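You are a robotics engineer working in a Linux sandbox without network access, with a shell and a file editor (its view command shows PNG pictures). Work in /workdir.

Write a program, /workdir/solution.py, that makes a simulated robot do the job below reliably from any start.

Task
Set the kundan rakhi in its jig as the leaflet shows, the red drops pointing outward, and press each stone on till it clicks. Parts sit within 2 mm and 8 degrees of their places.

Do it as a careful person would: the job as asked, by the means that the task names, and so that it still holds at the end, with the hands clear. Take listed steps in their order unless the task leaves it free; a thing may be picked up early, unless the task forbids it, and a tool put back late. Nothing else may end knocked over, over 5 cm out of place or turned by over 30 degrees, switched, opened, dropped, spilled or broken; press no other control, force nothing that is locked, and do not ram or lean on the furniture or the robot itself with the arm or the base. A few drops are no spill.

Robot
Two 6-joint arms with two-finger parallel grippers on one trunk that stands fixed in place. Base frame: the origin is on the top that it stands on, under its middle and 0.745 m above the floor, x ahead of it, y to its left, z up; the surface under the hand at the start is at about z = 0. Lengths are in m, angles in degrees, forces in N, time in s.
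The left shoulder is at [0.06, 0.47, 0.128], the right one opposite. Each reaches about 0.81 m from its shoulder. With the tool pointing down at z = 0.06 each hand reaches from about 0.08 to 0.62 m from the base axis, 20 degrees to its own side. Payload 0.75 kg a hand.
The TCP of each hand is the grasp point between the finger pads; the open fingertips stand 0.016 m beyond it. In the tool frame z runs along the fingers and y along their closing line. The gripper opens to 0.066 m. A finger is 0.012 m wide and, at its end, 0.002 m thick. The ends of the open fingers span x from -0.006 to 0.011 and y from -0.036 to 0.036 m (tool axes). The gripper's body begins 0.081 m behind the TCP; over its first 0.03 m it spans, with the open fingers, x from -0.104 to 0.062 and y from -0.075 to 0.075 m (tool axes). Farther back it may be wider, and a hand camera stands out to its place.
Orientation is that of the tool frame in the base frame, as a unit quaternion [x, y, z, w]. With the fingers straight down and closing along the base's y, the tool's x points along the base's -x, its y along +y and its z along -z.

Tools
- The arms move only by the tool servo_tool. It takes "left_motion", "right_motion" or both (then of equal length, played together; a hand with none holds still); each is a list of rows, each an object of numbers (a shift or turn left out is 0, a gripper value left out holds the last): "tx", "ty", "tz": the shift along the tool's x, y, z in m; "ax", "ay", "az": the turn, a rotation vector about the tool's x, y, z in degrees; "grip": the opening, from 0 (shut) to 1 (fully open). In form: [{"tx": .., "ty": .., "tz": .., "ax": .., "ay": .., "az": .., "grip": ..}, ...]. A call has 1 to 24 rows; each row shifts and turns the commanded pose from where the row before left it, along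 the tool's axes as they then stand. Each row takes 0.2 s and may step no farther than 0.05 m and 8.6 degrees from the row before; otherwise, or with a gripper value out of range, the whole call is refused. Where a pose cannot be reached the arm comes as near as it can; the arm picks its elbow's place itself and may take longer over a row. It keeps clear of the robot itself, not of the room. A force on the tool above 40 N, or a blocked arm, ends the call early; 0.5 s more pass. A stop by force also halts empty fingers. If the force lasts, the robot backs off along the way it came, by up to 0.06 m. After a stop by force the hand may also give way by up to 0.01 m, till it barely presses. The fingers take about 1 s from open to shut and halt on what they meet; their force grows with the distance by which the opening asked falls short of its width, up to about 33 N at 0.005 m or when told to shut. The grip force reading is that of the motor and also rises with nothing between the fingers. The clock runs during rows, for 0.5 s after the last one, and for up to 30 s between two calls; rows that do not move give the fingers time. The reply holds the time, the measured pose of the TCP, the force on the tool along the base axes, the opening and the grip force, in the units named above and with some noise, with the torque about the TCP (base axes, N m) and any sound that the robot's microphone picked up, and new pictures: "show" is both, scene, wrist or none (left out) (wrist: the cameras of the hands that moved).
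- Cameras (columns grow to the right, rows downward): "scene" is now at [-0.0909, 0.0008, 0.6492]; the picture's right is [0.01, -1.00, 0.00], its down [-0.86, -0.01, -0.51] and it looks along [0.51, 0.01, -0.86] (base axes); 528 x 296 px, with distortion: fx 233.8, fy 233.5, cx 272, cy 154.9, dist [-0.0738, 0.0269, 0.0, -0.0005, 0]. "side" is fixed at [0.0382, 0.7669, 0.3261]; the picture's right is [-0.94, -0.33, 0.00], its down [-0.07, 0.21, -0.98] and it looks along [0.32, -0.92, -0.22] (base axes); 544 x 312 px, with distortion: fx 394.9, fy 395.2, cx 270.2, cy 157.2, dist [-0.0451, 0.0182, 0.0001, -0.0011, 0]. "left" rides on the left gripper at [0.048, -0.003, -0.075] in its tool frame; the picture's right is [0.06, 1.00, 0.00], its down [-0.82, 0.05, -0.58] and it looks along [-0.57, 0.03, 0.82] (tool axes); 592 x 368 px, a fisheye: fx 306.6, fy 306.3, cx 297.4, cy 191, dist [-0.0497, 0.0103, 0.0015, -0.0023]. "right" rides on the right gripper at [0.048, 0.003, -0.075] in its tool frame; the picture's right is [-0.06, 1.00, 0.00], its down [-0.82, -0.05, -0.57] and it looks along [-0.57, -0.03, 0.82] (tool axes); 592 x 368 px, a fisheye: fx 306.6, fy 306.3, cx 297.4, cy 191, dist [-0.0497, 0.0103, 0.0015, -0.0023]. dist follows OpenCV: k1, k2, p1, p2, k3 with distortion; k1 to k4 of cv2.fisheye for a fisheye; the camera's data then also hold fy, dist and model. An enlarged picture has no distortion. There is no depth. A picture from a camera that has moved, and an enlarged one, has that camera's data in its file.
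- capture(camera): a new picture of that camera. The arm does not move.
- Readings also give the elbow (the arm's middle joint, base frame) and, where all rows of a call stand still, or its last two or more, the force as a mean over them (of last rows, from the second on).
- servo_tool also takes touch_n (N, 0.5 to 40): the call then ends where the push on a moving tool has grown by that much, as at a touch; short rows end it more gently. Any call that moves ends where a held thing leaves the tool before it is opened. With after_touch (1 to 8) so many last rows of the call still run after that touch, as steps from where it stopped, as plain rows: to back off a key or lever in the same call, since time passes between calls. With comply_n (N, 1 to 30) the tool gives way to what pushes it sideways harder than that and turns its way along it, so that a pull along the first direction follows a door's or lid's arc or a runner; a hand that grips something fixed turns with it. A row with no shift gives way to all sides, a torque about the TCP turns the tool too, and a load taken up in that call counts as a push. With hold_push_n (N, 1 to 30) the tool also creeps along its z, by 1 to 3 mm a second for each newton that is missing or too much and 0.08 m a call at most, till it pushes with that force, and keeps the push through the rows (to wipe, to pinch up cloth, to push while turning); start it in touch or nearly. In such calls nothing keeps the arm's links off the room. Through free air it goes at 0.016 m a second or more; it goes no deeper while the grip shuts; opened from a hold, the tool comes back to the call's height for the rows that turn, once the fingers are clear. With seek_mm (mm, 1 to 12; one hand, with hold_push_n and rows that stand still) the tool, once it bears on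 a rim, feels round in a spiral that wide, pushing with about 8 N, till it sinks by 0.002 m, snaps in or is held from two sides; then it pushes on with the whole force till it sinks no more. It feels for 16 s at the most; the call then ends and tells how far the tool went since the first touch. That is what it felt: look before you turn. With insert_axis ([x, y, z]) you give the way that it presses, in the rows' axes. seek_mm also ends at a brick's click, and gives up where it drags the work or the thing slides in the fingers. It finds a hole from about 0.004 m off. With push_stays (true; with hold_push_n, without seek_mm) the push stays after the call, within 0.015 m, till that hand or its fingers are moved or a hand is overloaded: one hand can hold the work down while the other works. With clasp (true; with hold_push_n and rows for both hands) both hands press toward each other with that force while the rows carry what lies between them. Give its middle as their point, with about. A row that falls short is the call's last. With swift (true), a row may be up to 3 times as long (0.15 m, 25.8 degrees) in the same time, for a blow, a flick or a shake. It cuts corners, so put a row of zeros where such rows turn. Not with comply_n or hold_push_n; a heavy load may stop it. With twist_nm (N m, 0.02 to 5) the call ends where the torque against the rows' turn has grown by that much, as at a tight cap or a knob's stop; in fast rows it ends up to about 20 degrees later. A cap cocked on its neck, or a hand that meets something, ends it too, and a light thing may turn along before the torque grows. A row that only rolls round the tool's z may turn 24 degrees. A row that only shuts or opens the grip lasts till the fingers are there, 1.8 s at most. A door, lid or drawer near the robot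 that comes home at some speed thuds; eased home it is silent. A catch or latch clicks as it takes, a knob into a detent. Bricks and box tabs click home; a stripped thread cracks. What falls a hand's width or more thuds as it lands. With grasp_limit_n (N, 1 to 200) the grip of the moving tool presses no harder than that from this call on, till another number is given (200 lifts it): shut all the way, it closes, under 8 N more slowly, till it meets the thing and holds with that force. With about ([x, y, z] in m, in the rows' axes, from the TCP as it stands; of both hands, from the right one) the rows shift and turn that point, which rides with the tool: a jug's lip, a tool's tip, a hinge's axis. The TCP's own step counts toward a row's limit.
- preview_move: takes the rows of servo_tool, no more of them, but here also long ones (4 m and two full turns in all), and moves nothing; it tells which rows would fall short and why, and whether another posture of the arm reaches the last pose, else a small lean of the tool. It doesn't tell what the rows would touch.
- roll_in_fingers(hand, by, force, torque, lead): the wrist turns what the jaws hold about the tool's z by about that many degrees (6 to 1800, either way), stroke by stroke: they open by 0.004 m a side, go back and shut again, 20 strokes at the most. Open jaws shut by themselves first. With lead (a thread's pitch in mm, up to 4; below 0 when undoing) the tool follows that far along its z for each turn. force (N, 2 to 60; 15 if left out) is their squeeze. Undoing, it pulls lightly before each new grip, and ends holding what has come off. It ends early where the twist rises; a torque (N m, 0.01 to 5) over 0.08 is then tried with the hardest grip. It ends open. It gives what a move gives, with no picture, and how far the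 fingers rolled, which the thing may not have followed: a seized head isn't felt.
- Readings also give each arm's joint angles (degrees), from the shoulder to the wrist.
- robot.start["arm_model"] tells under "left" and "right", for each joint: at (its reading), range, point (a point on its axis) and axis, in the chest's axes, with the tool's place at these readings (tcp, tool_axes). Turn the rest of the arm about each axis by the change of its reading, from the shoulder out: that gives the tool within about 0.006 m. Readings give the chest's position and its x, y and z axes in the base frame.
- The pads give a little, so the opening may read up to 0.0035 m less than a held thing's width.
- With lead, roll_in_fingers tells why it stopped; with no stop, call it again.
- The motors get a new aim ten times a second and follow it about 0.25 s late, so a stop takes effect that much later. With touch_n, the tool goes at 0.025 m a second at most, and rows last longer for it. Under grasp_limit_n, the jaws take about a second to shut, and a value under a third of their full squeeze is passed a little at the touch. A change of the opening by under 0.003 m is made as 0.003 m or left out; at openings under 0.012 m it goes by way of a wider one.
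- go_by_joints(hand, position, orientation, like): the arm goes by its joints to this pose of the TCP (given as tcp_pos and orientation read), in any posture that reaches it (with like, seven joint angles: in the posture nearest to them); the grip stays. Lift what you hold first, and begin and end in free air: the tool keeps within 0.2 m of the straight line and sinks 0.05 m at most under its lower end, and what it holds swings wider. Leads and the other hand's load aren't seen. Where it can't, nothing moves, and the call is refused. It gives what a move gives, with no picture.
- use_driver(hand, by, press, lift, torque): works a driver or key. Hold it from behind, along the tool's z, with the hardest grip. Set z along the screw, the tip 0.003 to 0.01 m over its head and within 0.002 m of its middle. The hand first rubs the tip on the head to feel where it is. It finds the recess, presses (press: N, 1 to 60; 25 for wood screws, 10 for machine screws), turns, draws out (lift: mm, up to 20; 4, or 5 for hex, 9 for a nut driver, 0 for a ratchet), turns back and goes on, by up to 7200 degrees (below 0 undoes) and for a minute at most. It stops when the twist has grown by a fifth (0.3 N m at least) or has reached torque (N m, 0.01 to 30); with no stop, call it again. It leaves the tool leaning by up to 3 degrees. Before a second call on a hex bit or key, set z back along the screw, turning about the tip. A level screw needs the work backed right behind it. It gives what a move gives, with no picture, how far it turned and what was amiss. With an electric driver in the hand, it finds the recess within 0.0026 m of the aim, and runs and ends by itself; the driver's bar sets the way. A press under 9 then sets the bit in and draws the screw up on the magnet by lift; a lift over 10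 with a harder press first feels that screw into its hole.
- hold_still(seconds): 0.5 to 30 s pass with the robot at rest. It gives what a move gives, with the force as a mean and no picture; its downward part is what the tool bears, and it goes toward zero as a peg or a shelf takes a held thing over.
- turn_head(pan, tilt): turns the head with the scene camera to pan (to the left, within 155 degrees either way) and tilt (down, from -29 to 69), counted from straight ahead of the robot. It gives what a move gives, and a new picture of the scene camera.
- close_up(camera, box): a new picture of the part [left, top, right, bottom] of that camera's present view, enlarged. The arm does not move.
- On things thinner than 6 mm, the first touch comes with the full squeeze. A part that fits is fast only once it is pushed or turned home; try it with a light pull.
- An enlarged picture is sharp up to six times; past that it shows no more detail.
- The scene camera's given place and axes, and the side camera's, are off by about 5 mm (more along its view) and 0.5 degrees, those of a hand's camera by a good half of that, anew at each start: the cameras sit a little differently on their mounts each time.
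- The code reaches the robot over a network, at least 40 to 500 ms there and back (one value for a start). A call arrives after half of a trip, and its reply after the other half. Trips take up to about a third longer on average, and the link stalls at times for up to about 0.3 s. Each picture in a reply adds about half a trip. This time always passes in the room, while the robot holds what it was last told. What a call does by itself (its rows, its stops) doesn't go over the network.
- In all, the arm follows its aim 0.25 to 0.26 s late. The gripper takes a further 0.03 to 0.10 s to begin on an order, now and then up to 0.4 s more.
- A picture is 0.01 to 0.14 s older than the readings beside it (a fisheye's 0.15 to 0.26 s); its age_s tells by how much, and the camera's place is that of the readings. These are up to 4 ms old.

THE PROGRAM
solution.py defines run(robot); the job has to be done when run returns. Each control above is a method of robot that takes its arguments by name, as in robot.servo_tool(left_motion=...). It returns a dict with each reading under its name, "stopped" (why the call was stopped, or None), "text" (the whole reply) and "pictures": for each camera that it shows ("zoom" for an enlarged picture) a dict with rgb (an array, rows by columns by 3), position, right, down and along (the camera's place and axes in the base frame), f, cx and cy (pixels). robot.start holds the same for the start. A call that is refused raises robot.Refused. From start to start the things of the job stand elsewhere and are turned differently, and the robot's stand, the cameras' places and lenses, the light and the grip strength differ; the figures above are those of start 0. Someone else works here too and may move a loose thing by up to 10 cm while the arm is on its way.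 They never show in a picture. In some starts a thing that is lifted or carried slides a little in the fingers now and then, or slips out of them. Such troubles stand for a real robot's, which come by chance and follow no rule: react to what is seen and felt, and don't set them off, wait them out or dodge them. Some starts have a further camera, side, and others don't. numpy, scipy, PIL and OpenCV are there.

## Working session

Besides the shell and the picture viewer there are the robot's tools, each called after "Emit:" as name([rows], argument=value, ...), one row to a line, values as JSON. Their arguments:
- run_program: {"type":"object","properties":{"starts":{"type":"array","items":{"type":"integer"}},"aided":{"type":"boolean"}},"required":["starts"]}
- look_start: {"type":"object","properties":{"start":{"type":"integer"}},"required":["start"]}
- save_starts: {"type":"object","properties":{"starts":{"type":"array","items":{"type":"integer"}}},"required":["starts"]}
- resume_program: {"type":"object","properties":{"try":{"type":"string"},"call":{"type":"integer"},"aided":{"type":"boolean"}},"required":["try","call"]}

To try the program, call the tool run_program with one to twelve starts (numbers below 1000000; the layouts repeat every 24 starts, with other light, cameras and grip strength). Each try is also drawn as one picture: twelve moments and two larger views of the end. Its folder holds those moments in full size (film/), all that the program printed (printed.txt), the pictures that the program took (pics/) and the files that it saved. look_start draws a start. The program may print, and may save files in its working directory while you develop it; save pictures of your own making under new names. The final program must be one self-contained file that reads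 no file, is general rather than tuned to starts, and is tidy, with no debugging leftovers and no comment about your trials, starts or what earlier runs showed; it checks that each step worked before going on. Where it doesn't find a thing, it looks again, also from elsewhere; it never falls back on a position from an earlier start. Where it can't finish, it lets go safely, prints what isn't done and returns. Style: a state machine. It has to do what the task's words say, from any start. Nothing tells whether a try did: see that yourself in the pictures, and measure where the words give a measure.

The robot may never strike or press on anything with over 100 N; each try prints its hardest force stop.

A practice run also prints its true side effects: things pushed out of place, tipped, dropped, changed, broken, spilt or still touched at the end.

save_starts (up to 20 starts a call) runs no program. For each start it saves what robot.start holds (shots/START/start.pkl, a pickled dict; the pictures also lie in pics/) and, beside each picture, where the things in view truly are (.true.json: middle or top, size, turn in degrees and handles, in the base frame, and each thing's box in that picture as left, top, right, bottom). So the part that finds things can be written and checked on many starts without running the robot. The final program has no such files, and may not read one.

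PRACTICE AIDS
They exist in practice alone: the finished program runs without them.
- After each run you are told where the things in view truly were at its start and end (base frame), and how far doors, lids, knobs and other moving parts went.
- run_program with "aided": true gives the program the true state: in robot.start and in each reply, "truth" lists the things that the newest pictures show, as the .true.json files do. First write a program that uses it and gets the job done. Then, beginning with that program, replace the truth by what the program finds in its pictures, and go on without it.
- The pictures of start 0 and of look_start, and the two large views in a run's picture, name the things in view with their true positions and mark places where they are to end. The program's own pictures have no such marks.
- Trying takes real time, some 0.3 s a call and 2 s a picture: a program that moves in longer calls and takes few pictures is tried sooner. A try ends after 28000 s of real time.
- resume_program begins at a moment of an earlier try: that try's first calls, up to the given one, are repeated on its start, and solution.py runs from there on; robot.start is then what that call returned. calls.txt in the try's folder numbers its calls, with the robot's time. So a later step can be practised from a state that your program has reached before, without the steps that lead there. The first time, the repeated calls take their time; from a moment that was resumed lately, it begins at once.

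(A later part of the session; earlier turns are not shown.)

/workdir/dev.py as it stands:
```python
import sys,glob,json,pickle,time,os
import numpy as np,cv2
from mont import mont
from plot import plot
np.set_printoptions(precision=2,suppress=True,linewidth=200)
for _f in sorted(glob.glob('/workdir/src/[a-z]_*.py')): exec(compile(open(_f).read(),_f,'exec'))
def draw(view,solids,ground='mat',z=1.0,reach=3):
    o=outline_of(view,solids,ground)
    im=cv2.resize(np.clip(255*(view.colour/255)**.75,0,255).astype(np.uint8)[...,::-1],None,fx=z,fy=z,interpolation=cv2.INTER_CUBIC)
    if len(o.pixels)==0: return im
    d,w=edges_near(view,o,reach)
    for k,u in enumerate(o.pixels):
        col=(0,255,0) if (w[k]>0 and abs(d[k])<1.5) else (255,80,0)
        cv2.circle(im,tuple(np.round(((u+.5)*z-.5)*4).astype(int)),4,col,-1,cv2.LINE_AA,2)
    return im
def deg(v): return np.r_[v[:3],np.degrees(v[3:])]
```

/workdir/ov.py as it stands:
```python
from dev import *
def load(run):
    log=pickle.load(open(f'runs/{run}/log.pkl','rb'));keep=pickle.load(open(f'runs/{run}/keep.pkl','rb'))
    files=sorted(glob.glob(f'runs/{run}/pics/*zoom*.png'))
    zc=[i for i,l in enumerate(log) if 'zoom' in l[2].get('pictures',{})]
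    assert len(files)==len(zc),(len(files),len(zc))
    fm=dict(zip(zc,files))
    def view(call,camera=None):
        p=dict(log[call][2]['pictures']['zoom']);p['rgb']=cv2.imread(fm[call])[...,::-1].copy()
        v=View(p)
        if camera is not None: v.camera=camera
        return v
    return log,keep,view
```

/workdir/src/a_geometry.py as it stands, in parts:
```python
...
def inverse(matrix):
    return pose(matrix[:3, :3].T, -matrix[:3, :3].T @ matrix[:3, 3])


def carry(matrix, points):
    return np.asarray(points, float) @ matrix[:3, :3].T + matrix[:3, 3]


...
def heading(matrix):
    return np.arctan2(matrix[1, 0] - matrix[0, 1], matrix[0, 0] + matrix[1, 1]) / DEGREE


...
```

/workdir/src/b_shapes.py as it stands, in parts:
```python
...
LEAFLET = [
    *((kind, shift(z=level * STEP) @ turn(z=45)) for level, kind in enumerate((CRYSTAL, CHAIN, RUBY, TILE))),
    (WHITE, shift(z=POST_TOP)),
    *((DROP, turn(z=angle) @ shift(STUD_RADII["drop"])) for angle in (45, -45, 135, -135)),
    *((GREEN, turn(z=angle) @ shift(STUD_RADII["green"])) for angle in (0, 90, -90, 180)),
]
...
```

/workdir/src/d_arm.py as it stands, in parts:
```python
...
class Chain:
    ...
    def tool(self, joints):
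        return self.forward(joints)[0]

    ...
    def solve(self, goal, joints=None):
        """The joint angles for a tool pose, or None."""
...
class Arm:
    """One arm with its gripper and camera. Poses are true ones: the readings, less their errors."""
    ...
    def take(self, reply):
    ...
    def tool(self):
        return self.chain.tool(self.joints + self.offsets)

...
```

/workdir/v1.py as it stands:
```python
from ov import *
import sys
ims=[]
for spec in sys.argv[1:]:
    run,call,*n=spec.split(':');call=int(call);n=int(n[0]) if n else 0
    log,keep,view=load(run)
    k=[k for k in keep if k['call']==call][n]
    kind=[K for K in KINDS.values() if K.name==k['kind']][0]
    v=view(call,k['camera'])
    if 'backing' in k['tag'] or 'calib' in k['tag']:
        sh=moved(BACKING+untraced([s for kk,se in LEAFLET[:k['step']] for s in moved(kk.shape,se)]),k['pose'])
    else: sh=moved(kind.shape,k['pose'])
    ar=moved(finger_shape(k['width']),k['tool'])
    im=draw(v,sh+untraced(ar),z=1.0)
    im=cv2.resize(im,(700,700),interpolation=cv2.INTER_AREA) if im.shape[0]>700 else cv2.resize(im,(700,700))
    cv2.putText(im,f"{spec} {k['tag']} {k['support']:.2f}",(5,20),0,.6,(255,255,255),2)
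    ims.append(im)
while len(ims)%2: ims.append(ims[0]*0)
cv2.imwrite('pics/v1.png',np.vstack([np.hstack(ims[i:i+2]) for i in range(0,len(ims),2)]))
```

```bash
cd /workdir && sed -n '/choose 7 /,/choose 8 /p' runs/028_start59/notes.txt | cut -c1-150; sed -n '/choose 11 /,/choose 12 /p' runs/028_start58/notes.txt | cut -c1-150; sed -n '/bring 0 /,/choose 1 /p' runs/028_start63/notes.txt | cut -c1-150
```

```text
[326 394s] choose 7 red drop stone
[326 394s]   plan right 0.3 0.4 [ 460.09 -232.95   20.19] tilt 4
[326 394s] locate 7 red drop stone
[328 398s]    locate [-6.04  0.93 -0.98  0.08  0.11  4.41] 0.93 172
[328 398s] take 7 red drop stone
[330 399s]    take/correct_part [-0.33  0.29  0.1   0.24  0.11 -0.06] 0.78 270
[338 408s]   settled 1.3 [-0.26 -0.44 -2.04] [ 0.05 -0.66 -0.33] 478
[339 408s]    take/correct_part [-0.11 -0.06 -0.06  0.21  0.13 -0.18] 0.75 290
[340 409s]    width -1.2 sunk 0.4
[340 409s] bring 7 red drop stone
[344 419s]    bring/held [ -0.69   0.46   0.11   0.53   0.43 -34.42] 0.61 102
[346 422s]    bring/held [-0.43  0.14 -0.48 -0.    0.14 34.46] 0.71 178
[348 425s]    bring/held [-0.27  0.61  0.02  0.25  0.18  0.71] 0.73 163
[349 425s]    bring/backing [ 0.34 -0.12 -0.37  0.36  0.15  0.02] 0.81 237
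[352 429s]   settled 1 [-1.33 -0.87 -4.19] [-0.1   0.08  0.3 ] 537
[353 429s]    bring/held [ -0.15   0.29  -0.46   0.01   0.21 -28.32] 0.67 147
[353 429s] SETBACK the red drop stone has slid in the fingers
[353 429s] recover 7 red drop stone
[353 429s] bring 7 red drop stone
[356 433s]    bring/held [-0.05  0.38 -0.53  0.17  0.07 27.81] 0.77 215
[358 436s]    bring/held [-0.2   0.21 -0.21  0.14  0.22  0.64] 0.67 177
[359 436s]    bring/backing [-0.09  0.07 -0.1   0.36  0.15 -0.01] 0.84 253
[366 446s]   settled 1.6 [ 0.09 -1.35 -5.26] [-0.44  0.68  0.74] 538
[367 446s]    bring/held [ -0.11   0.47  -0.14   0.23   0.11 -35.37] 0.72 131
[367 446s] SETBACK the red drop stone has slid in the fingers
[367 446s] recover 7 red drop stone
[367 446s] bring 7 red drop stone
[370 450s]    bring/held [-0.31  0.34 -0.5  -0.07 -0.03 34.93] 0.7 174
[372 453s]    bring/held [-0.14  0.6  -0.19  0.24  0.19  0.74] 0.71 167
[373 453s]    bring/backing [ 0.07 -0.21  0.07  0.35  0.16  0.  ] 0.85 253
[377 458s]   settled 1 [ 1.97 -0.53  4.96] [-0.1  -0.55  0.88] 538
[378 458s]    bring/held [ -0.09   0.41  -0.36  -0.01   0.15 -29.62] 0.68 141
[378 458s] SETBACK the red drop stone has slid in the fingers
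[378 458s] recover 7 red drop stone
[378 458s] bring 7 red drop stone
[381 462s]    bring/held [-0.27  0.19 -0.51 -0.06 -0.03 29.14] 0.74 190
[383 465s]    bring/held [-0.19  0.63 -0.09  0.25  0.28  0.56] 0.63 149
[384 465s]    bring/backing [-0.5   0.48 -0.16  0.35  0.17  0.12] 0.82 243
[398 480s]   settled 1.6 [0.95 1.41 3.45] [-0.21  0.25  1.5 ] 538
[399 480s]    bring/held [  0.01   0.56  -0.1    0.08   0.13 -34.85] 0.65 116
[399 480s] SETBACK the red drop stone has slid in the fingers
[399 480s] recover 7 red drop stone
[399 480s] put_down 7 red drop stone
[402 486s]   settled 1 [1.28 1.86 3.64] [-0.8   0.26 -0.46] 564
[405 490s] locate 7 red drop stone
[407 494s]    locate [ 1.08  0.36 -1.4   0.15 -0.1  37.25] 0.4 77
[407 494s] take 7 red drop stone
[409 497s]    take/correct_part [-1.61 -2.58 -0.77  0.1  -0.19 -2.08] 0.28 102
[409 497s] SETBACK the red drop stone is not between the fingers
[409 497s] recover 7 red drop stone
[409 497s] locate 7 red drop stone
[411 499s]    locate [ 0.05 -2.2  -0.64  0.04 -0.19  0.73] 0.34 61
[413 501s]    locate [ 0.64 -3.18 -0.23  0.01 -0.05 -2.22] 0.88 52
[413 501s] take 7 red drop stone
[416 509s]    take/correct_part [ 0.16  0.71 -0.31 -0.02 -0.11 -0.25] 0.71 256
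[421 514s]   settled 1 [ 0.49 -0.35  1.07] [-0.15  0.46  0.2 ] 562
[422 514s]    take/correct_part [-0.28 -0.13  0.54 -0.1  -0.1  -0.04] 0.62 246
[423 516s]    width -1.2 sunk 0.5
[423 516s] bring 7 red drop stone
[426 520s]    bring/held [-0.08 -0.1   1.67  0.1   5.24 -0.09] 0.71 167
[428 522s]    bring/held [ 0.38 -0.36  0.71 -0.19  0.22  0.02] 0.72 159
[429 522s]    bring/backing [ 0.22  0.03  0.81  0.14  0.12 -0.17] 0.88 188
[439 532s]   settled 1.3 [0.37 1.03 0.16] [-0.77 -0.02  0.17] 537
[440 532s]    bring/held [-0.28 -0.48 -0.38 -0.09 -0.62  0.27] 0.6 173
[440 532s]    hover [ 0.91  0.11  6.49  0.18 -0.47  0.62]
[440 532s] press 7 red drop stone
[440 532s]      creep [-0.28  0.15  5.49] 0.3
[441 533s]      creep [-0.27  0.44  4.31] 1.1
[442 534s]      creep [ 0.5  -0.38  3.51] 1.8
[443 535s]      creep [1.14 0.65 3.61] 3.3
[444 536s]      creep [ 0.8  -0.3   0.93] 3.5
[444 536s]    lowered [-0.15 -0.41  1.93 -0.16 -0.64  0.63] 3.5
[445 537s]      push 1 [ 0.08  0.24 -1.01] 7.4
[446 538s]   heard snap
[446 538s]      push 4 [-0.28  0.11 -1.97] 8.9
[447 538s]      eased [-0.28  0.01 -1.97] 6.0
[447 538s] release 7 red drop stone
[450 543s] inspect 7 red drop stone
[452 544s]    inspect/seated/backing [ 0.91 -0.41 -0.02  0.09  0.06 -0.24] 0.86 253
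[453 544s]    inspect/seated [ 0.53  0.24  0.06 -0.02  0.07  1.49] 0.82 222
[453 544s]    SEATED [0.53 1.49]
[453 544s] choose 8 red drop stone
[438 545s] choose 11 green stone
[438 545s]   plan right 0.0 0.7 [ 415.17 -214.95   20.14] tilt 0
[438 545s] locate 11 green stone
[440 549s]    locate [-2.    0.15 -0.14 -0.36  0.2   1.42] 0.82 125
[440 549s] take 11 green stone
[442 550s]    take/correct_part [-0.19 -0.3   0.13  0.04  0.24  0.06] 0.81 232
[446 555s]   settled 1 [-0.2  -0.61  0.34] [ 0.31 -0.37  0.45] 453
[447 555s]    take/correct_part [ 0.23  0.06  0.01  0.1   0.37 -0.28] 0.8 256
[448 557s]    width -1.1 sunk 1.0
[448 557s] bring 11 green stone
[451 561s]    bring/held [-0.12  0.13  0.22 -0.18  0.18 -0.32] 0.71 138
[452 561s]    bring/backing [-0.28  0.66 -0.24  0.14  0.04 -0.1 ] 0.73 131
[459 569s]   settled 1 [ 1.21 -1.25 -2.86] [-0.11 -0.47  0.15] 548
[460 569s]    bring/held [ 0.15 -0.14  0.01  0.26  0.31  0.51] 0.72 156
[460 569s]    hover [-0.68 -0.82  6.65  0.08  0.53  0.43]
[460 569s] press 11 green stone
[460 569s]      creep [ 0.1  -0.48  5.65] -4.0
[461 570s]      creep [-0.12 -0.5   5.64] -2.4
[462 571s]      creep [0.12 0.27 5.64] -0.5
[463 572s]      creep [1.15 1.28 5.53] -0.1
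[464 572s]      creep [1.37 1.51 5.13] 1.3
[465 573s]      creep [1.1  1.14 3.73] 4.4
[466 574s]      creep [0.67 0.23 3.44] 4.5
[467 575s]      creep [0.49 0.01 3.24] 4.8
[468 576s]      creep [0.61 0.04 3.04] 7.1
[468 576s]    lowered [ 0.04 -0.81  4.04  0.28 -0.93  0.41] 7.1
[468 576s] SETBACK the green stone does not get down to its stud
[468 576s] recover 11 green stone
[468 576s] bring 11 green stone
[471 578s]    bring/held [ 0.3   0.15  0.44  1.55 -1.11 -1.27] 0.59 117
[472 578s]    bring/backing [ 0.09  0.17 -0.04  0.19  0.08  0.05] 0.72 122
[485 592s]   settled 1.3 [ 2.36 -1.03  3.51] [ 0.4  -0.48  0.11] 552
[486 592s]    bring/held [-0.04  0.08  0.24  0.2   0.33  1.77] 0.72 159
[486 592s]    hover [-0.69 -1.15  6.76  0.22  0.14  1.42]
[486 592s] press 11 green stone
[486 592s]      creep [ 0.32 -0.43  5.76] 0.6
[487 593s]      creep [-0.11 -0.33  4.46] -0.3
[488 594s]      creep [0.2  0.25 4.15] 1.5
[489 594s]      creep [-0.61 -0.04  1.14] 1.0
[490 595s]      creep [-0.61 -0.04  0.94] -1.3
[490 595s]    lowered [-1.1  -0.24  1.94  0.23 -0.1   1.33] -1.3
[491 596s]      push 1 [-0.09 -0.25 -0.29] 4.3
[492 597s]      push 4 [ 0.01 -0.25 -0.49] 8.5
[493 598s]   heard snap
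[493 598s]      push 7 [ 0.2  0.  -1.6] 11.7
[494 600s]      eased [ 0.29  0.   -1.5 ] 3.5
[494 600s] release 11 green stone
[497 604s] inspect 11 green stone
[499 605s]    inspect/seated/backing [-0.2  -0.17 -0.03  0.19  0.16 -0.36] 0.67 247
[500 605s]    inspect/seated [ -0.14  -0.05   0.1   -0.06  -0.04 -43.83] 0.66 151
[500 605s]    SEATED [0.13 1.17]
[500 605s] choose 12 green stone
[62 94s] bring 0 crystal border
[65 99s]    bring/held [-0.22 -0.3   0.46  0.2  -0.06 -0.09] 0.74 552
[66 99s]    bring/backing [-0.5   0.18 -0.22 -0.1  -0.1   0.03] 0.95 185
[76 112s]   settled 2 [ 0.11  1.04 -6.89] [ 0.84 -0.24 -1.1 ] 557
[77 112s]    bring/held [ 0.23 -0.11  0.17 -0.03 -0.09  0.1 ] 0.72 569
[77 112s]    hover [ 0.65 -0.88  4.56  0.47 -0.31  0.2 ]
[77 112s] lower 0 crystal border
[77 112s]      creep [ 1.08 -0.16  3.06] -2.0
[78 113s]      creep [0.01 0.8  0.51] -1.5
[79 114s]      creep [0.01 0.8  0.51] -1.8
[80 115s]      creep [-0.09  0.8   0.51] -2.0
[81 116s]      creep [0.   0.5  0.91] -3.7
[82 116s]      creep [-0.    0.41  1.41] -4.0
[83 117s]      creep [-0.    0.41  1.41] -0.9
[84 118s]      creep [-0.    0.41  1.41] -1.3
[85 119s]      creep [-0.    0.41  1.41] -1.8
[86 120s]      creep [0.09 0.07 1.54] -1.3
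[87 121s]      creep [-0.36 -1.31  1.72] -0.7
[87 121s]    lowered [-1.18 -0.67  3.22  0.14 -0.19  0.28] -0.7
[87 121s] SETBACK the crystal border does not go over its step
[87 121s] recover 0 crystal border
[87 121s] bring 0 crystal border
[90 123s]    bring/held [ 0.13  0.11  0.47  0.02  0.13 -0.08] 0.74 548
[91 123s]    bring/backing [ 0.14  0.09  0.2  -0.06 -0.11 -0.01] 0.95 189
[101 134s]   settled 1.3 [ 1.31 -0.02  1.29] [ 0.08 -0.04  0.93] 558
[102 134s]    bring/held [-0.13  0.33  0.46  0.08  0.02 -0.01] 0.76 599
[102 134s]    hover [-0.09  0.05  6.69 -0.17 -0.02 -0.18]
[102 134s] lower 0 crystal border
[102 134s]      creep [-0.11 -0.03  5.19] -0.8
[103 135s]      creep [ 0.29 -0.24  5.06] -1.5
[104 136s]      creep [ 0.   -0.49  3.69] -1.1
[105 137s]      creep [-0.17  0.    2.08] -0.7
[106 138s]      creep [0.05 0.29 1.18] -1.7
[107 138s]      creep [ 0.18 -0.15  1.32] -0.7
[108 139s]      creep [ 0.32  0.15 -0.48] -0.4
[108 139s]    lowered [ 0.33 -0.12  1.02 -0.52  0.08  0.  ] -0.4
[108 139s] release 0 crystal border
[111 144s] inspect 0 crystal border
[113 145s]    inspect/seated/backing [-0.31  0.35 -0.12 -0.04 -0.15  0.07] 0.96 305
[114 145s]    inspect/seated [ 0.42  0.11  0.01 -0.29  0.05 -0.06] 0.67 553
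[114 145s]    SEATED [0.43 0.06]
[114 145s] choose 1 ball chain border
```

```bash
cd /workdir && python3 v1.py 028_start59:339 028_start59:344 028_start59:346 028_start59:353 && cat > an24.py <<'EOF'
from ov import *
for run in '028_start58 028_start59 028_start53 028_start63 028_start68 024_start1 024_start13 024_start8'.split():
    log,keep,view=load(run)
    for step in range(5,13):
        ks=[k for k in keep if k['step']==step]
        h=[k for k in ks if 'held' in k['tag']][-1];side=h['side']
        snap=[i for i,l in enumerate(log) if i>h['call'] and i<h['call']+25 and 'snap' in str(l[2].get('heard'))]
        class R: start=log[0][2]
        A=Arm(R,side);A.take(log[h['call']-1][2]);off=A.chain.solve(h['tool'],A.joints)-A.joints
        held=inverse(h['tool'])@h['pose']
        B=[k for k in ks if k['tag']=='bring/backing'][-1]['pose'];B2=[k for k in ks if k['tag'].endswith('seated/backing')][0]['pose']
        s=LEAFLET[step][1][:3,3];u=s/np.linalg.norm(s);t=np.cross([0,0,1],u)
        out=''
        for c in range(snap[0]-2,snap[0]+4):
            A.take(log[c][2]);p=(inverse(B)@A.chain.tool(A.joints+off)@held)[:3,3]-s
            out+=' (%4.1f %4.1f %4.1f)'%(p@u,p@t,p[2])
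        d=inverse(B)@B2;m=carry(d,s)-s
        print(run[4:],step,out,'| stud moved %4.1f %4.1f  turn %4.1f'%(m@u,m@t,heading(d)))
EOF
python3 an24.py
```

```text
start58 5  (-0.0 -0.9  1.4) (-0.2 -1.0  1.3) (-0.4 -1.0  0.4) (-0.4 -1.0  0.4) (-0.3 -1.6  0.4) ( 0.0 -2.6 19.9) | stud moved  0.2 -1.2  turn -1.5
start58 6  ( 0.7  0.5  0.6) ( 0.9 -0.0  0.2) ( 0.5  0.1 -0.8) ( 0.5  0.1 -0.8) ( 0.7 -0.2  2.0) ( 1.0  0.7 22.1) | stud moved  0.6 -0.1  turn -0.2
start58 7  (-0.6  0.0  1.8) (-0.7  0.0  1.4) (-0.2 -0.1  0.2) (-0.2  0.1  0.2) (-0.3  1.2  0.3) (-1.7  0.3 20.6) | stud moved  0.2  0.2  turn  0.2
start58 8  (-0.2  0.0  0.5) (-0.2  0.4 -0.0) (-0.1  0.1 -0.8) (-0.1  0.1 -0.5) ( 0.0  0.2 -0.5) (-0.5  0.1 17.9) | stud moved -0.2  0.1  turn  0.3
start58 9  ( 0.9  0.0  0.5) ( 0.1 -1.0 -0.7) ( 0.1 -1.1 -1.7) ( 0.2 -1.1 -1.7) ( 0.6 -1.3 -1.6) ( 1.0 -0.9 17.4) | stud moved  0.0 -0.7  turn -0.7
start58 10  (-0.2  0.2  2.3) (-0.8  0.1  2.0) (-0.7  0.0  0.7) (-0.7 -0.0  0.7) (-0.7 -0.3  0.7) (-0.2 -1.8 20.5) | stud moved -0.1  0.1  turn  0.2
start58 11  ( 1.1 -0.8  1.9) ( 1.1 -0.7  1.6) ( 0.9 -0.5  0.5) ( 0.9 -0.4  0.6) ( 1.9 -1.3  0.6) ( 2.0 -0.6 21.2) | stud moved  0.2 -0.4  turn -0.4
start58 12  ( 0.2  0.9  1.3) ( 0.3  0.9  1.1) ( 0.1  0.6  0.3) ( 0.1  0.5  0.3) ( 0.0  1.0  0.4) (-1.0 -0.6 21.0) | stud moved -0.0  0.3  turn  0.5
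start59 5  ( 0.4 -0.0  1.3) (-0.3 -0.4  0.8) (-0.1 -0.3 -0.3) (-0.2 -0.4 -0.2) (-0.3 -0.3 -0.2) (-1.5 -1.3 21.8) | stud moved  0.1 -0.4  turn  0.0
start59 6  ( 0.3 -0.3  0.7) ( 0.1 -0.7  0.2) (-0.2 -0.8 -0.6) (-0.1 -1.2 -0.4) (-0.5 -1.2 -0.3) (-1.8 -0.9 20.9) | stud moved -0.1 -1.3  turn -2.4
start59 7  (-0.4 -0.9  1.9) (-0.3 -1.1  0.9) (-0.1 -0.7 -0.1) (-0.2 -0.7 -0.1) (-0.3  0.3 -1.2) ( 0.9  2.7 16.9) | stud moved -0.9 -0.5  turn -0.2
start59 8  ( 0.7 -0.0  0.9) ( 0.5 -0.1  0.2) ( 0.3  0.3 -0.3) ( 0.4  0.5  0.2) ( 1.6  0.7  0.1) ( 0.6  0.8 20.8) | stud moved  0.1 -0.2  turn -0.2
start59 9  ( 1.1  1.5  2.1) ( 1.1  1.4  0.9) ( 0.7  1.2  0.1) ( 0.4  0.2  0.1) (-0.5  0.2 -0.2) (-0.9 -1.4 18.7) | stud moved  0.5  0.3  turn -0.2
start59 10  ( 1.1 -0.0  2.9) ( 2.4 -0.4  2.9) ( 2.0 -0.7  1.0) ( 1.7 -0.5  0.5) ( 1.9 -0.5 -0.1) ( 1.6 -1.6 15.9) | stud moved  1.8 -0.7  turn -2.2
start59 11  ( 0.0 -0.0  2.8) ( 0.6 -0.3  1.2) ( 0.4 -0.3  0.1) ( 0.5 -0.3  0.2) ( 0.3 -0.2  0.1) (-0.9  0.9 17.2) | stud moved -0.0  0.2  turn  0.2
start59 12  ( 0.7  0.7  1.1) ( 1.0  1.2  0.9) ( 1.1  1.4  0.1) ( 1.1  1.4  0.3) ( 1.2  2.0  0.3) ( 1.6  1.5 20.3) | stud moved  0.7  1.6  turn  0.2
start53 5  ( 0.9 -0.8  0.2) ( 0.8 -1.1 -0.2) ( 0.9 -1.0 -0.7) (-0.4 -1.5 -0.8) ( 0.2 -1.4 -0.8) ( 1.0 -2.6 18.2) | stud moved -0.3 -1.5  turn -1.8
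start53 6  ( 0.4 -0.5  1.5) ( 0.5 -0.8  0.8) ( 0.2 -0.6 -0.2) ( 0.4 -0.6 -0.1) ( 0.4 -0.6 -0.1) ( 0.9 -0.8 18.8) | stud moved  0.2 -0.6  turn -0.3
start53 7  ( 0.2 -0.1  1.5) (-0.4  0.2  1.0) ( 0.1  0.3  0.2) ( 0.1  0.2  0.2) (-0.1  0.7 -0.2) (-1.0  0.3 21.9) | stud moved  0.4  0.2  turn  0.7
start53 8  ( 0.3  0.8  1.0) ( 0.3  0.9  0.4) ( 0.0  0.3 -0.5) ( 0.0  0.6 -0.2) ( 1.0  1.4 -0.3) ( 0.9  2.4 21.5) | stud moved -0.1  0.4  turn  0.2
start53 9  ( 1.1  0.5  2.9) ( 1.0 -0.0  1.2) ( 0.9  0.1  0.2) ( 0.4 -0.8  0.1) ( 0.3 -1.3  0.2) ( 0.7 -1.2 18.8) | stud moved  0.6 -1.2  turn -1.8
start53 10  ( 0.1 -0.6  1.3) (-0.1 -0.5  1.1) (-0.2 -0.4  0.1) (-0.5 -0.5  1.6) ( 0.1 -0.6  0.7) (-0.7 -1.7 20.1) | stud moved -0.2 -0.7  turn -1.9
start53 11  ( 0.0  0.2  1.0) ( 0.3  0.2  0.8) ( 0.8 -0.1  0.1) ( 1.0  0.0  0.3) ( 1.3  0.2  0.0) ( 1.1  1.2 21.3) | stud moved  0.1  0.6  turn -0.2
start53 12  ( 0.7  0.8  1.1) ( 0.6  0.5  1.0) ( 0.9  0.4 -0.3) ( 0.9  1.1 -0.1) ( 0.6  1.6 -0.1) (-0.3  0.8 19.9) | stud moved  0.3  0.9  turn  3.0
start63 5  ( 0.4 -0.8  0.9) ( 0.2 -0.8  0.8) (-0.0 -0.7  0.2) (-0.0 -0.6  0.1) (-0.4 -0.9  0.2) (-0.8 -1.1 21.1) | stud moved  0.1 -0.5  turn -0.5
start63 6  ( 1.1  0.0  1.1) ( 1.0 -0.1  0.6) ( 1.1 -0.3 -0.2) ( 1.1 -0.6 -0.2) ( 1.1 -0.9 -0.2) ( 1.1 -1.9 21.4) | stud moved  0.5 -0.6  turn -1.3
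start63 7  ( 0.8  0.7  1.8) ( 0.1  1.2  0.5) (-0.0  1.1 -0.3) (-0.0  1.3 -0.3) (-0.3  1.4 -0.4) (-1.6  2.0 18.3) | stud moved  0.4  1.3  turn  2.2
start63 8  (-0.3 -0.2  0.3) (-0.3  0.1 -0.2) (-0.3  0.3 -1.0) (-0.3  0.3 -1.0) ( 0.4  0.7 -0.6) (-1.4  2.3 21.8) | stud moved -0.2  0.1  turn  0.2
start63 9  ( 1.3 -0.2  1.2) ( 1.3 -0.1  1.1) ( 0.9 -0.5  0.2) ( 0.9 -0.6  0.2) ( 0.8 -0.2  0.0) ( 0.7 -1.8 21.7) | stud moved  0.6  0.0  turn -0.6
start63 10  ( 1.4 -0.7  1.5) ( 1.1 -0.6  1.4) ( 0.8 -0.4  0.4) ( 0.8 -0.4  0.4) ( 1.9 -1.0  0.3) ( 2.0 -1.9 20.9) | stud moved  0.8 -0.4  turn -2.1
start63 11  ( 0.2  0.6  2.1) ( 0.3  0.6  1.9) ( 0.5  0.7  0.9) ( 1.3  0.5  1.2) ( 1.2  0.7  1.2) (-0.8  2.4 23.0) | stud moved  0.5  0.5  turn  0.8
start63 12  (-0.2 -0.7  1.2) ( 0.0  0.1  1.1) ( 0.1  0.5  0.5) ( 0.1  0.5  0.5) (-0.0  1.0  0.4) (-1.3  0.2 22.2) | stud moved -0.1  0.4  turn  0.5
start68 5  ( 0.9 -0.3  0.9) ( 0.7 -0.4  0.6) ( 0.3 -0.5 -0.2) ( 0.4 -0.4 -0.2) ( 0.2 -1.2 -0.2) ( 1.6 -1.4 22.0) | stud moved  0.1 -0.5  turn -0.5
start68 6  ( 0.8  0.4  0.2) ( 0.9  0.2 -0.1) ( 0.7 -0.1 -1.2) ( 0.5 -0.1 -1.2) ( 0.7 -0.3 -1.2) (-0.0  2.2 22.8) | stud moved -0.2 -0.2  turn  0.0
start68 7  ( 0.2  0.4  0.4) (-0.2  0.6  0.1) (-0.0  0.7 -1.0) ( 0.1  1.4 -1.0) (-0.3  1.6 -1.0) (-0.3  0.9 21.1) | stud moved  0.2  1.4  turn  1.0
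start68 8  ( 0.2 -0.0  1.3) ( 0.5  0.2  0.7) ( 0.5  0.1 -0.3) ( 0.4  0.1  0.2) ( 0.6  0.3  0.3) (-1.4 -0.3 24.1) | stud moved  0.1  0.3  turn  0.2
start68 9  ( 0.8 -0.4  1.5) ( 0.7 -0.6  1.2) ( 0.2 -0.5  0.2) (-0.1 -0.6  0.2) (-0.6 -1.6  0.2) ( 0.8  0.2 23.5) | stud moved  0.2 -0.5  turn -1.9
start68 10  ( 0.3  0.5  1.8) ( 0.1  0.3  1.6) ( 0.1  0.5  0.9) ( 0.2  0.6  0.9) ( 0.1  0.4  0.9) ( 2.9 -1.7 23.0) | stud moved  0.9  0.5  turn  0.6
start68 11  ( 0.5  0.6  2.6) ( 0.5  0.6  2.5) ( 0.9  0.5  1.6) ( 1.0  0.3  1.6) ( 0.9  1.0  1.6) (-1.2  3.5 25.7) | stud moved  0.9 -0.5  turn  0.0
start68 12  (-0.2 -0.2  1.0) (-0.2 -0.1  0.7) ( 0.0  0.3 -0.1) ( 0.2  0.5 -0.1) ( 0.2  0.8 -0.1) (-1.2 -0.4 23.1) | stud moved  0.4  0.3  turn  0.1
start1 5  (-0.1 -0.3  1.6) (-0.7 -0.6  1.1) (-0.7 -0.4 -0.3) (-0.8 -0.6 -0.2) (-1.4 -0.7 -0.1) (-0.8 -0.8 19.3) | stud moved -0.3 -0.3  turn -0.1
start1 6  (-0.2  0.0  3.6) ( 0.1 -0.5  0.5) ( 0.2 -0.3 -0.6) ( 0.4 -0.3 -0.5) ( 0.2 -0.9 -0.9) ( 0.5 -2.7 15.0) | stud moved -0.1 -0.2  turn -0.2
start1 7  (-0.2 -0.6  1.4) (-0.5 -0.3 -0.2) (-0.1 -0.3 -1.1) (-0.2  0.0 -0.8) (-0.2 -0.1 -0.8) (-1.5 -0.0 16.8) | stud moved -0.4 -0.2  turn -1.1
start1 8  (-0.5 -0.0  2.5) (-0.3  0.0  1.3) (-0.5 -0.1  0.1) ( 0.0  0.1  0.1) (-0.1  0.7  0.1) ( 0.9  1.9 17.6) | stud moved  0.4  0.1  turn -0.0
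start1 9  ( 0.1 -0.2  1.5) (-0.0 -0.3  1.0) ( 0.1 -0.2 -0.1) ( 0.2 -1.8  0.1) (-0.1 -2.4 -0.6) ( 0.8 -2.5 17.6) | stud moved  0.1 -2.1  turn -2.5
start1 10  (-0.2 -0.2  1.1) (-0.4 -0.2  0.9) (-0.5 -0.0  0.1) (-0.5  0.0  1.6) (-2.0  0.3  1.5) (-2.6 -0.5 19.9) | stud moved -0.0  0.3  turn  0.0
start1 11  ( 0.2  0.3  1.3) ( 0.2  0.3  1.1) ( 0.2 -0.1  0.1) ( 0.4 -0.0  0.4) ( 0.7 -0.1  0.4) ( 0.8  1.3 21.0) | stud moved -0.5  0.6  turn  1.0
start1 12  ( 0.0  0.8  0.9) ( 0.0  0.8  0.8) ( 0.0  0.1 -0.3) (-0.0  0.3  0.0) ( 0.2  1.7 -1.3) (-1.0  1.5 19.6) | stud moved -0.0  0.7  turn  0.3
start13 5  (-1.3 -0.2 -0.1) (-1.4 -0.5 -0.3) (-1.2 -0.4 -0.9) (-1.2 -0.4 -0.9) (-2.0 -0.4 -1.5) (-2.9 -0.8 18.4) | stud moved -0.7 -0.1  turn -0.2
start13 6  ( 0.1 -0.1  0.4) ( 0.3 -0.1  0.2) ( 0.2  0.3 -0.5) ( 0.1  0.3 -0.5) ( 0.1  0.3 -0.5) ( 0.3  1.6 21.9) | stud moved -0.0  0.0  turn  0.2
start13 7  (-1.0  0.8 -0.6) (-1.0  1.0 -0.8) (-0.6  1.0 -2.4) (-0.4  1.3 -2.9) (-0.9  2.8 -2.9) (-1.8  3.6 17.9) | stud moved -0.5  1.5  turn  2.9
start13 8  ( 0.5  0.1  1.8) ( 0.8  0.2  1.2) ( 0.6  0.2 -0.3) ( 0.6  0.2 -0.3) ( 0.6  0.2 -0.3) ( 1.4  0.7 20.8) | stud moved  0.0  0.5  turn  0.3
start13 9  ( 0.8 -0.1  1.5) ( 0.6 -0.5  1.0) ( 0.7 -0.4 -0.1) ( 0.2 -0.8 -0.1) (-0.3 -1.5  0.2) ( 0.7 -1.6 22.7) | stud moved  0.3 -0.8  turn -1.6
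start13 10  (-1.1 -0.6  1.0) (-1.1 -0.8  0.6) (-0.5 -0.3 -0.4) (-0.7  0.0 -0.4) (-1.8 -1.1 -0.3) (-2.9 -3.3 19.4) | stud moved -0.3 -0.0  turn -0.0
start13 11  ( 1.0  0.0  2.1) ( 1.1 -0.0  1.7) ( 0.5  0.1  0.9) ( 0.5 -0.1  1.0) ( 1.0 -0.3  1.0) ( 0.5  1.4 23.1) | stud moved -0.3 -0.0  turn -0.1
start13 12  (-0.1  0.2  0.9) (-0.2  0.2  0.8) ( 0.3  0.4  0.1) ( 0.2  0.5  0.2) (-0.1  2.0  0.2) (-1.6  1.8 24.4) | stud moved -0.1  0.5  turn  1.2
start8 5  ( 0.3 -0.6  0.5) ( 0.2 -0.9  0.1) (-0.0 -1.0 -0.6) (-0.0 -1.1 -0.5) (-1.5 -1.3 -0.5) (-1.0 -1.4 20.1) | stud moved -0.2 -0.9  turn -0.7
start8 6  ( 0.4  0.1  0.0) ( 0.4 -0.2 -0.1) ( 0.3  0.1 -0.7) ( 0.3 -0.1 -0.6) ( 0.1 -1.3 -0.8) ( 0.7 -1.0 22.1) | stud moved  0.2 -0.1  turn  0.1
start8 7  (-0.3  0.5  0.1) (-0.5  1.0 -0.1) (-0.2  0.7 -1.2) (-0.1  1.2 -0.9) (-1.2  1.2 -1.0) (-2.1  0.3 22.2) | stud moved -0.1  1.3  turn  2.1
start8 8  (-0.1 -0.0  1.7) ( 0.2 -0.1  1.2) ( 0.2  0.1  0.1) ( 0.0  0.0  0.2) ( 0.0 -0.6  0.2) (-1.9  0.2 22.7) | stud moved  0.1  0.1  turn  0.1
start8 9  ( 0.2 -0.5  0.9) ( 0.1 -0.7  0.8) (-0.0 -0.8 -0.0) (-0.0 -0.8  0.1) (-0.4 -1.2  0.1) ( 0.6 -0.2 21.4) | stud moved  0.2 -0.8  turn -0.7
start8 10  (-1.0 -0.2  2.4) (-0.7 -0.4  1.3) (-0.4 -0.2 -0.2) (-0.5  0.0 -0.0) (-0.9 -0.5 -0.0) (-1.2 -1.5 20.5) | stud moved  0.1 -0.0  turn  0.1
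start8 11  (-0.1  0.0  1.6) (-0.2  0.1  1.3) (-0.1 -0.4  0.7) (-0.1 -0.4  0.8) ( 0.3 -0.1  0.9) (-0.4  0.9 23.5) | stud moved -0.1  0.1  turn -0.2
start8 12  (-0.3 -0.3  1.1) (-0.4 -0.2  0.9) ( 0.1 -0.1  0.4) ( 0.1 -0.1  0.5) ( 0.2  0.0  0.5) (-2.0 -0.1 22.8) | stud moved -0.2 -0.1  turn  0.1
```

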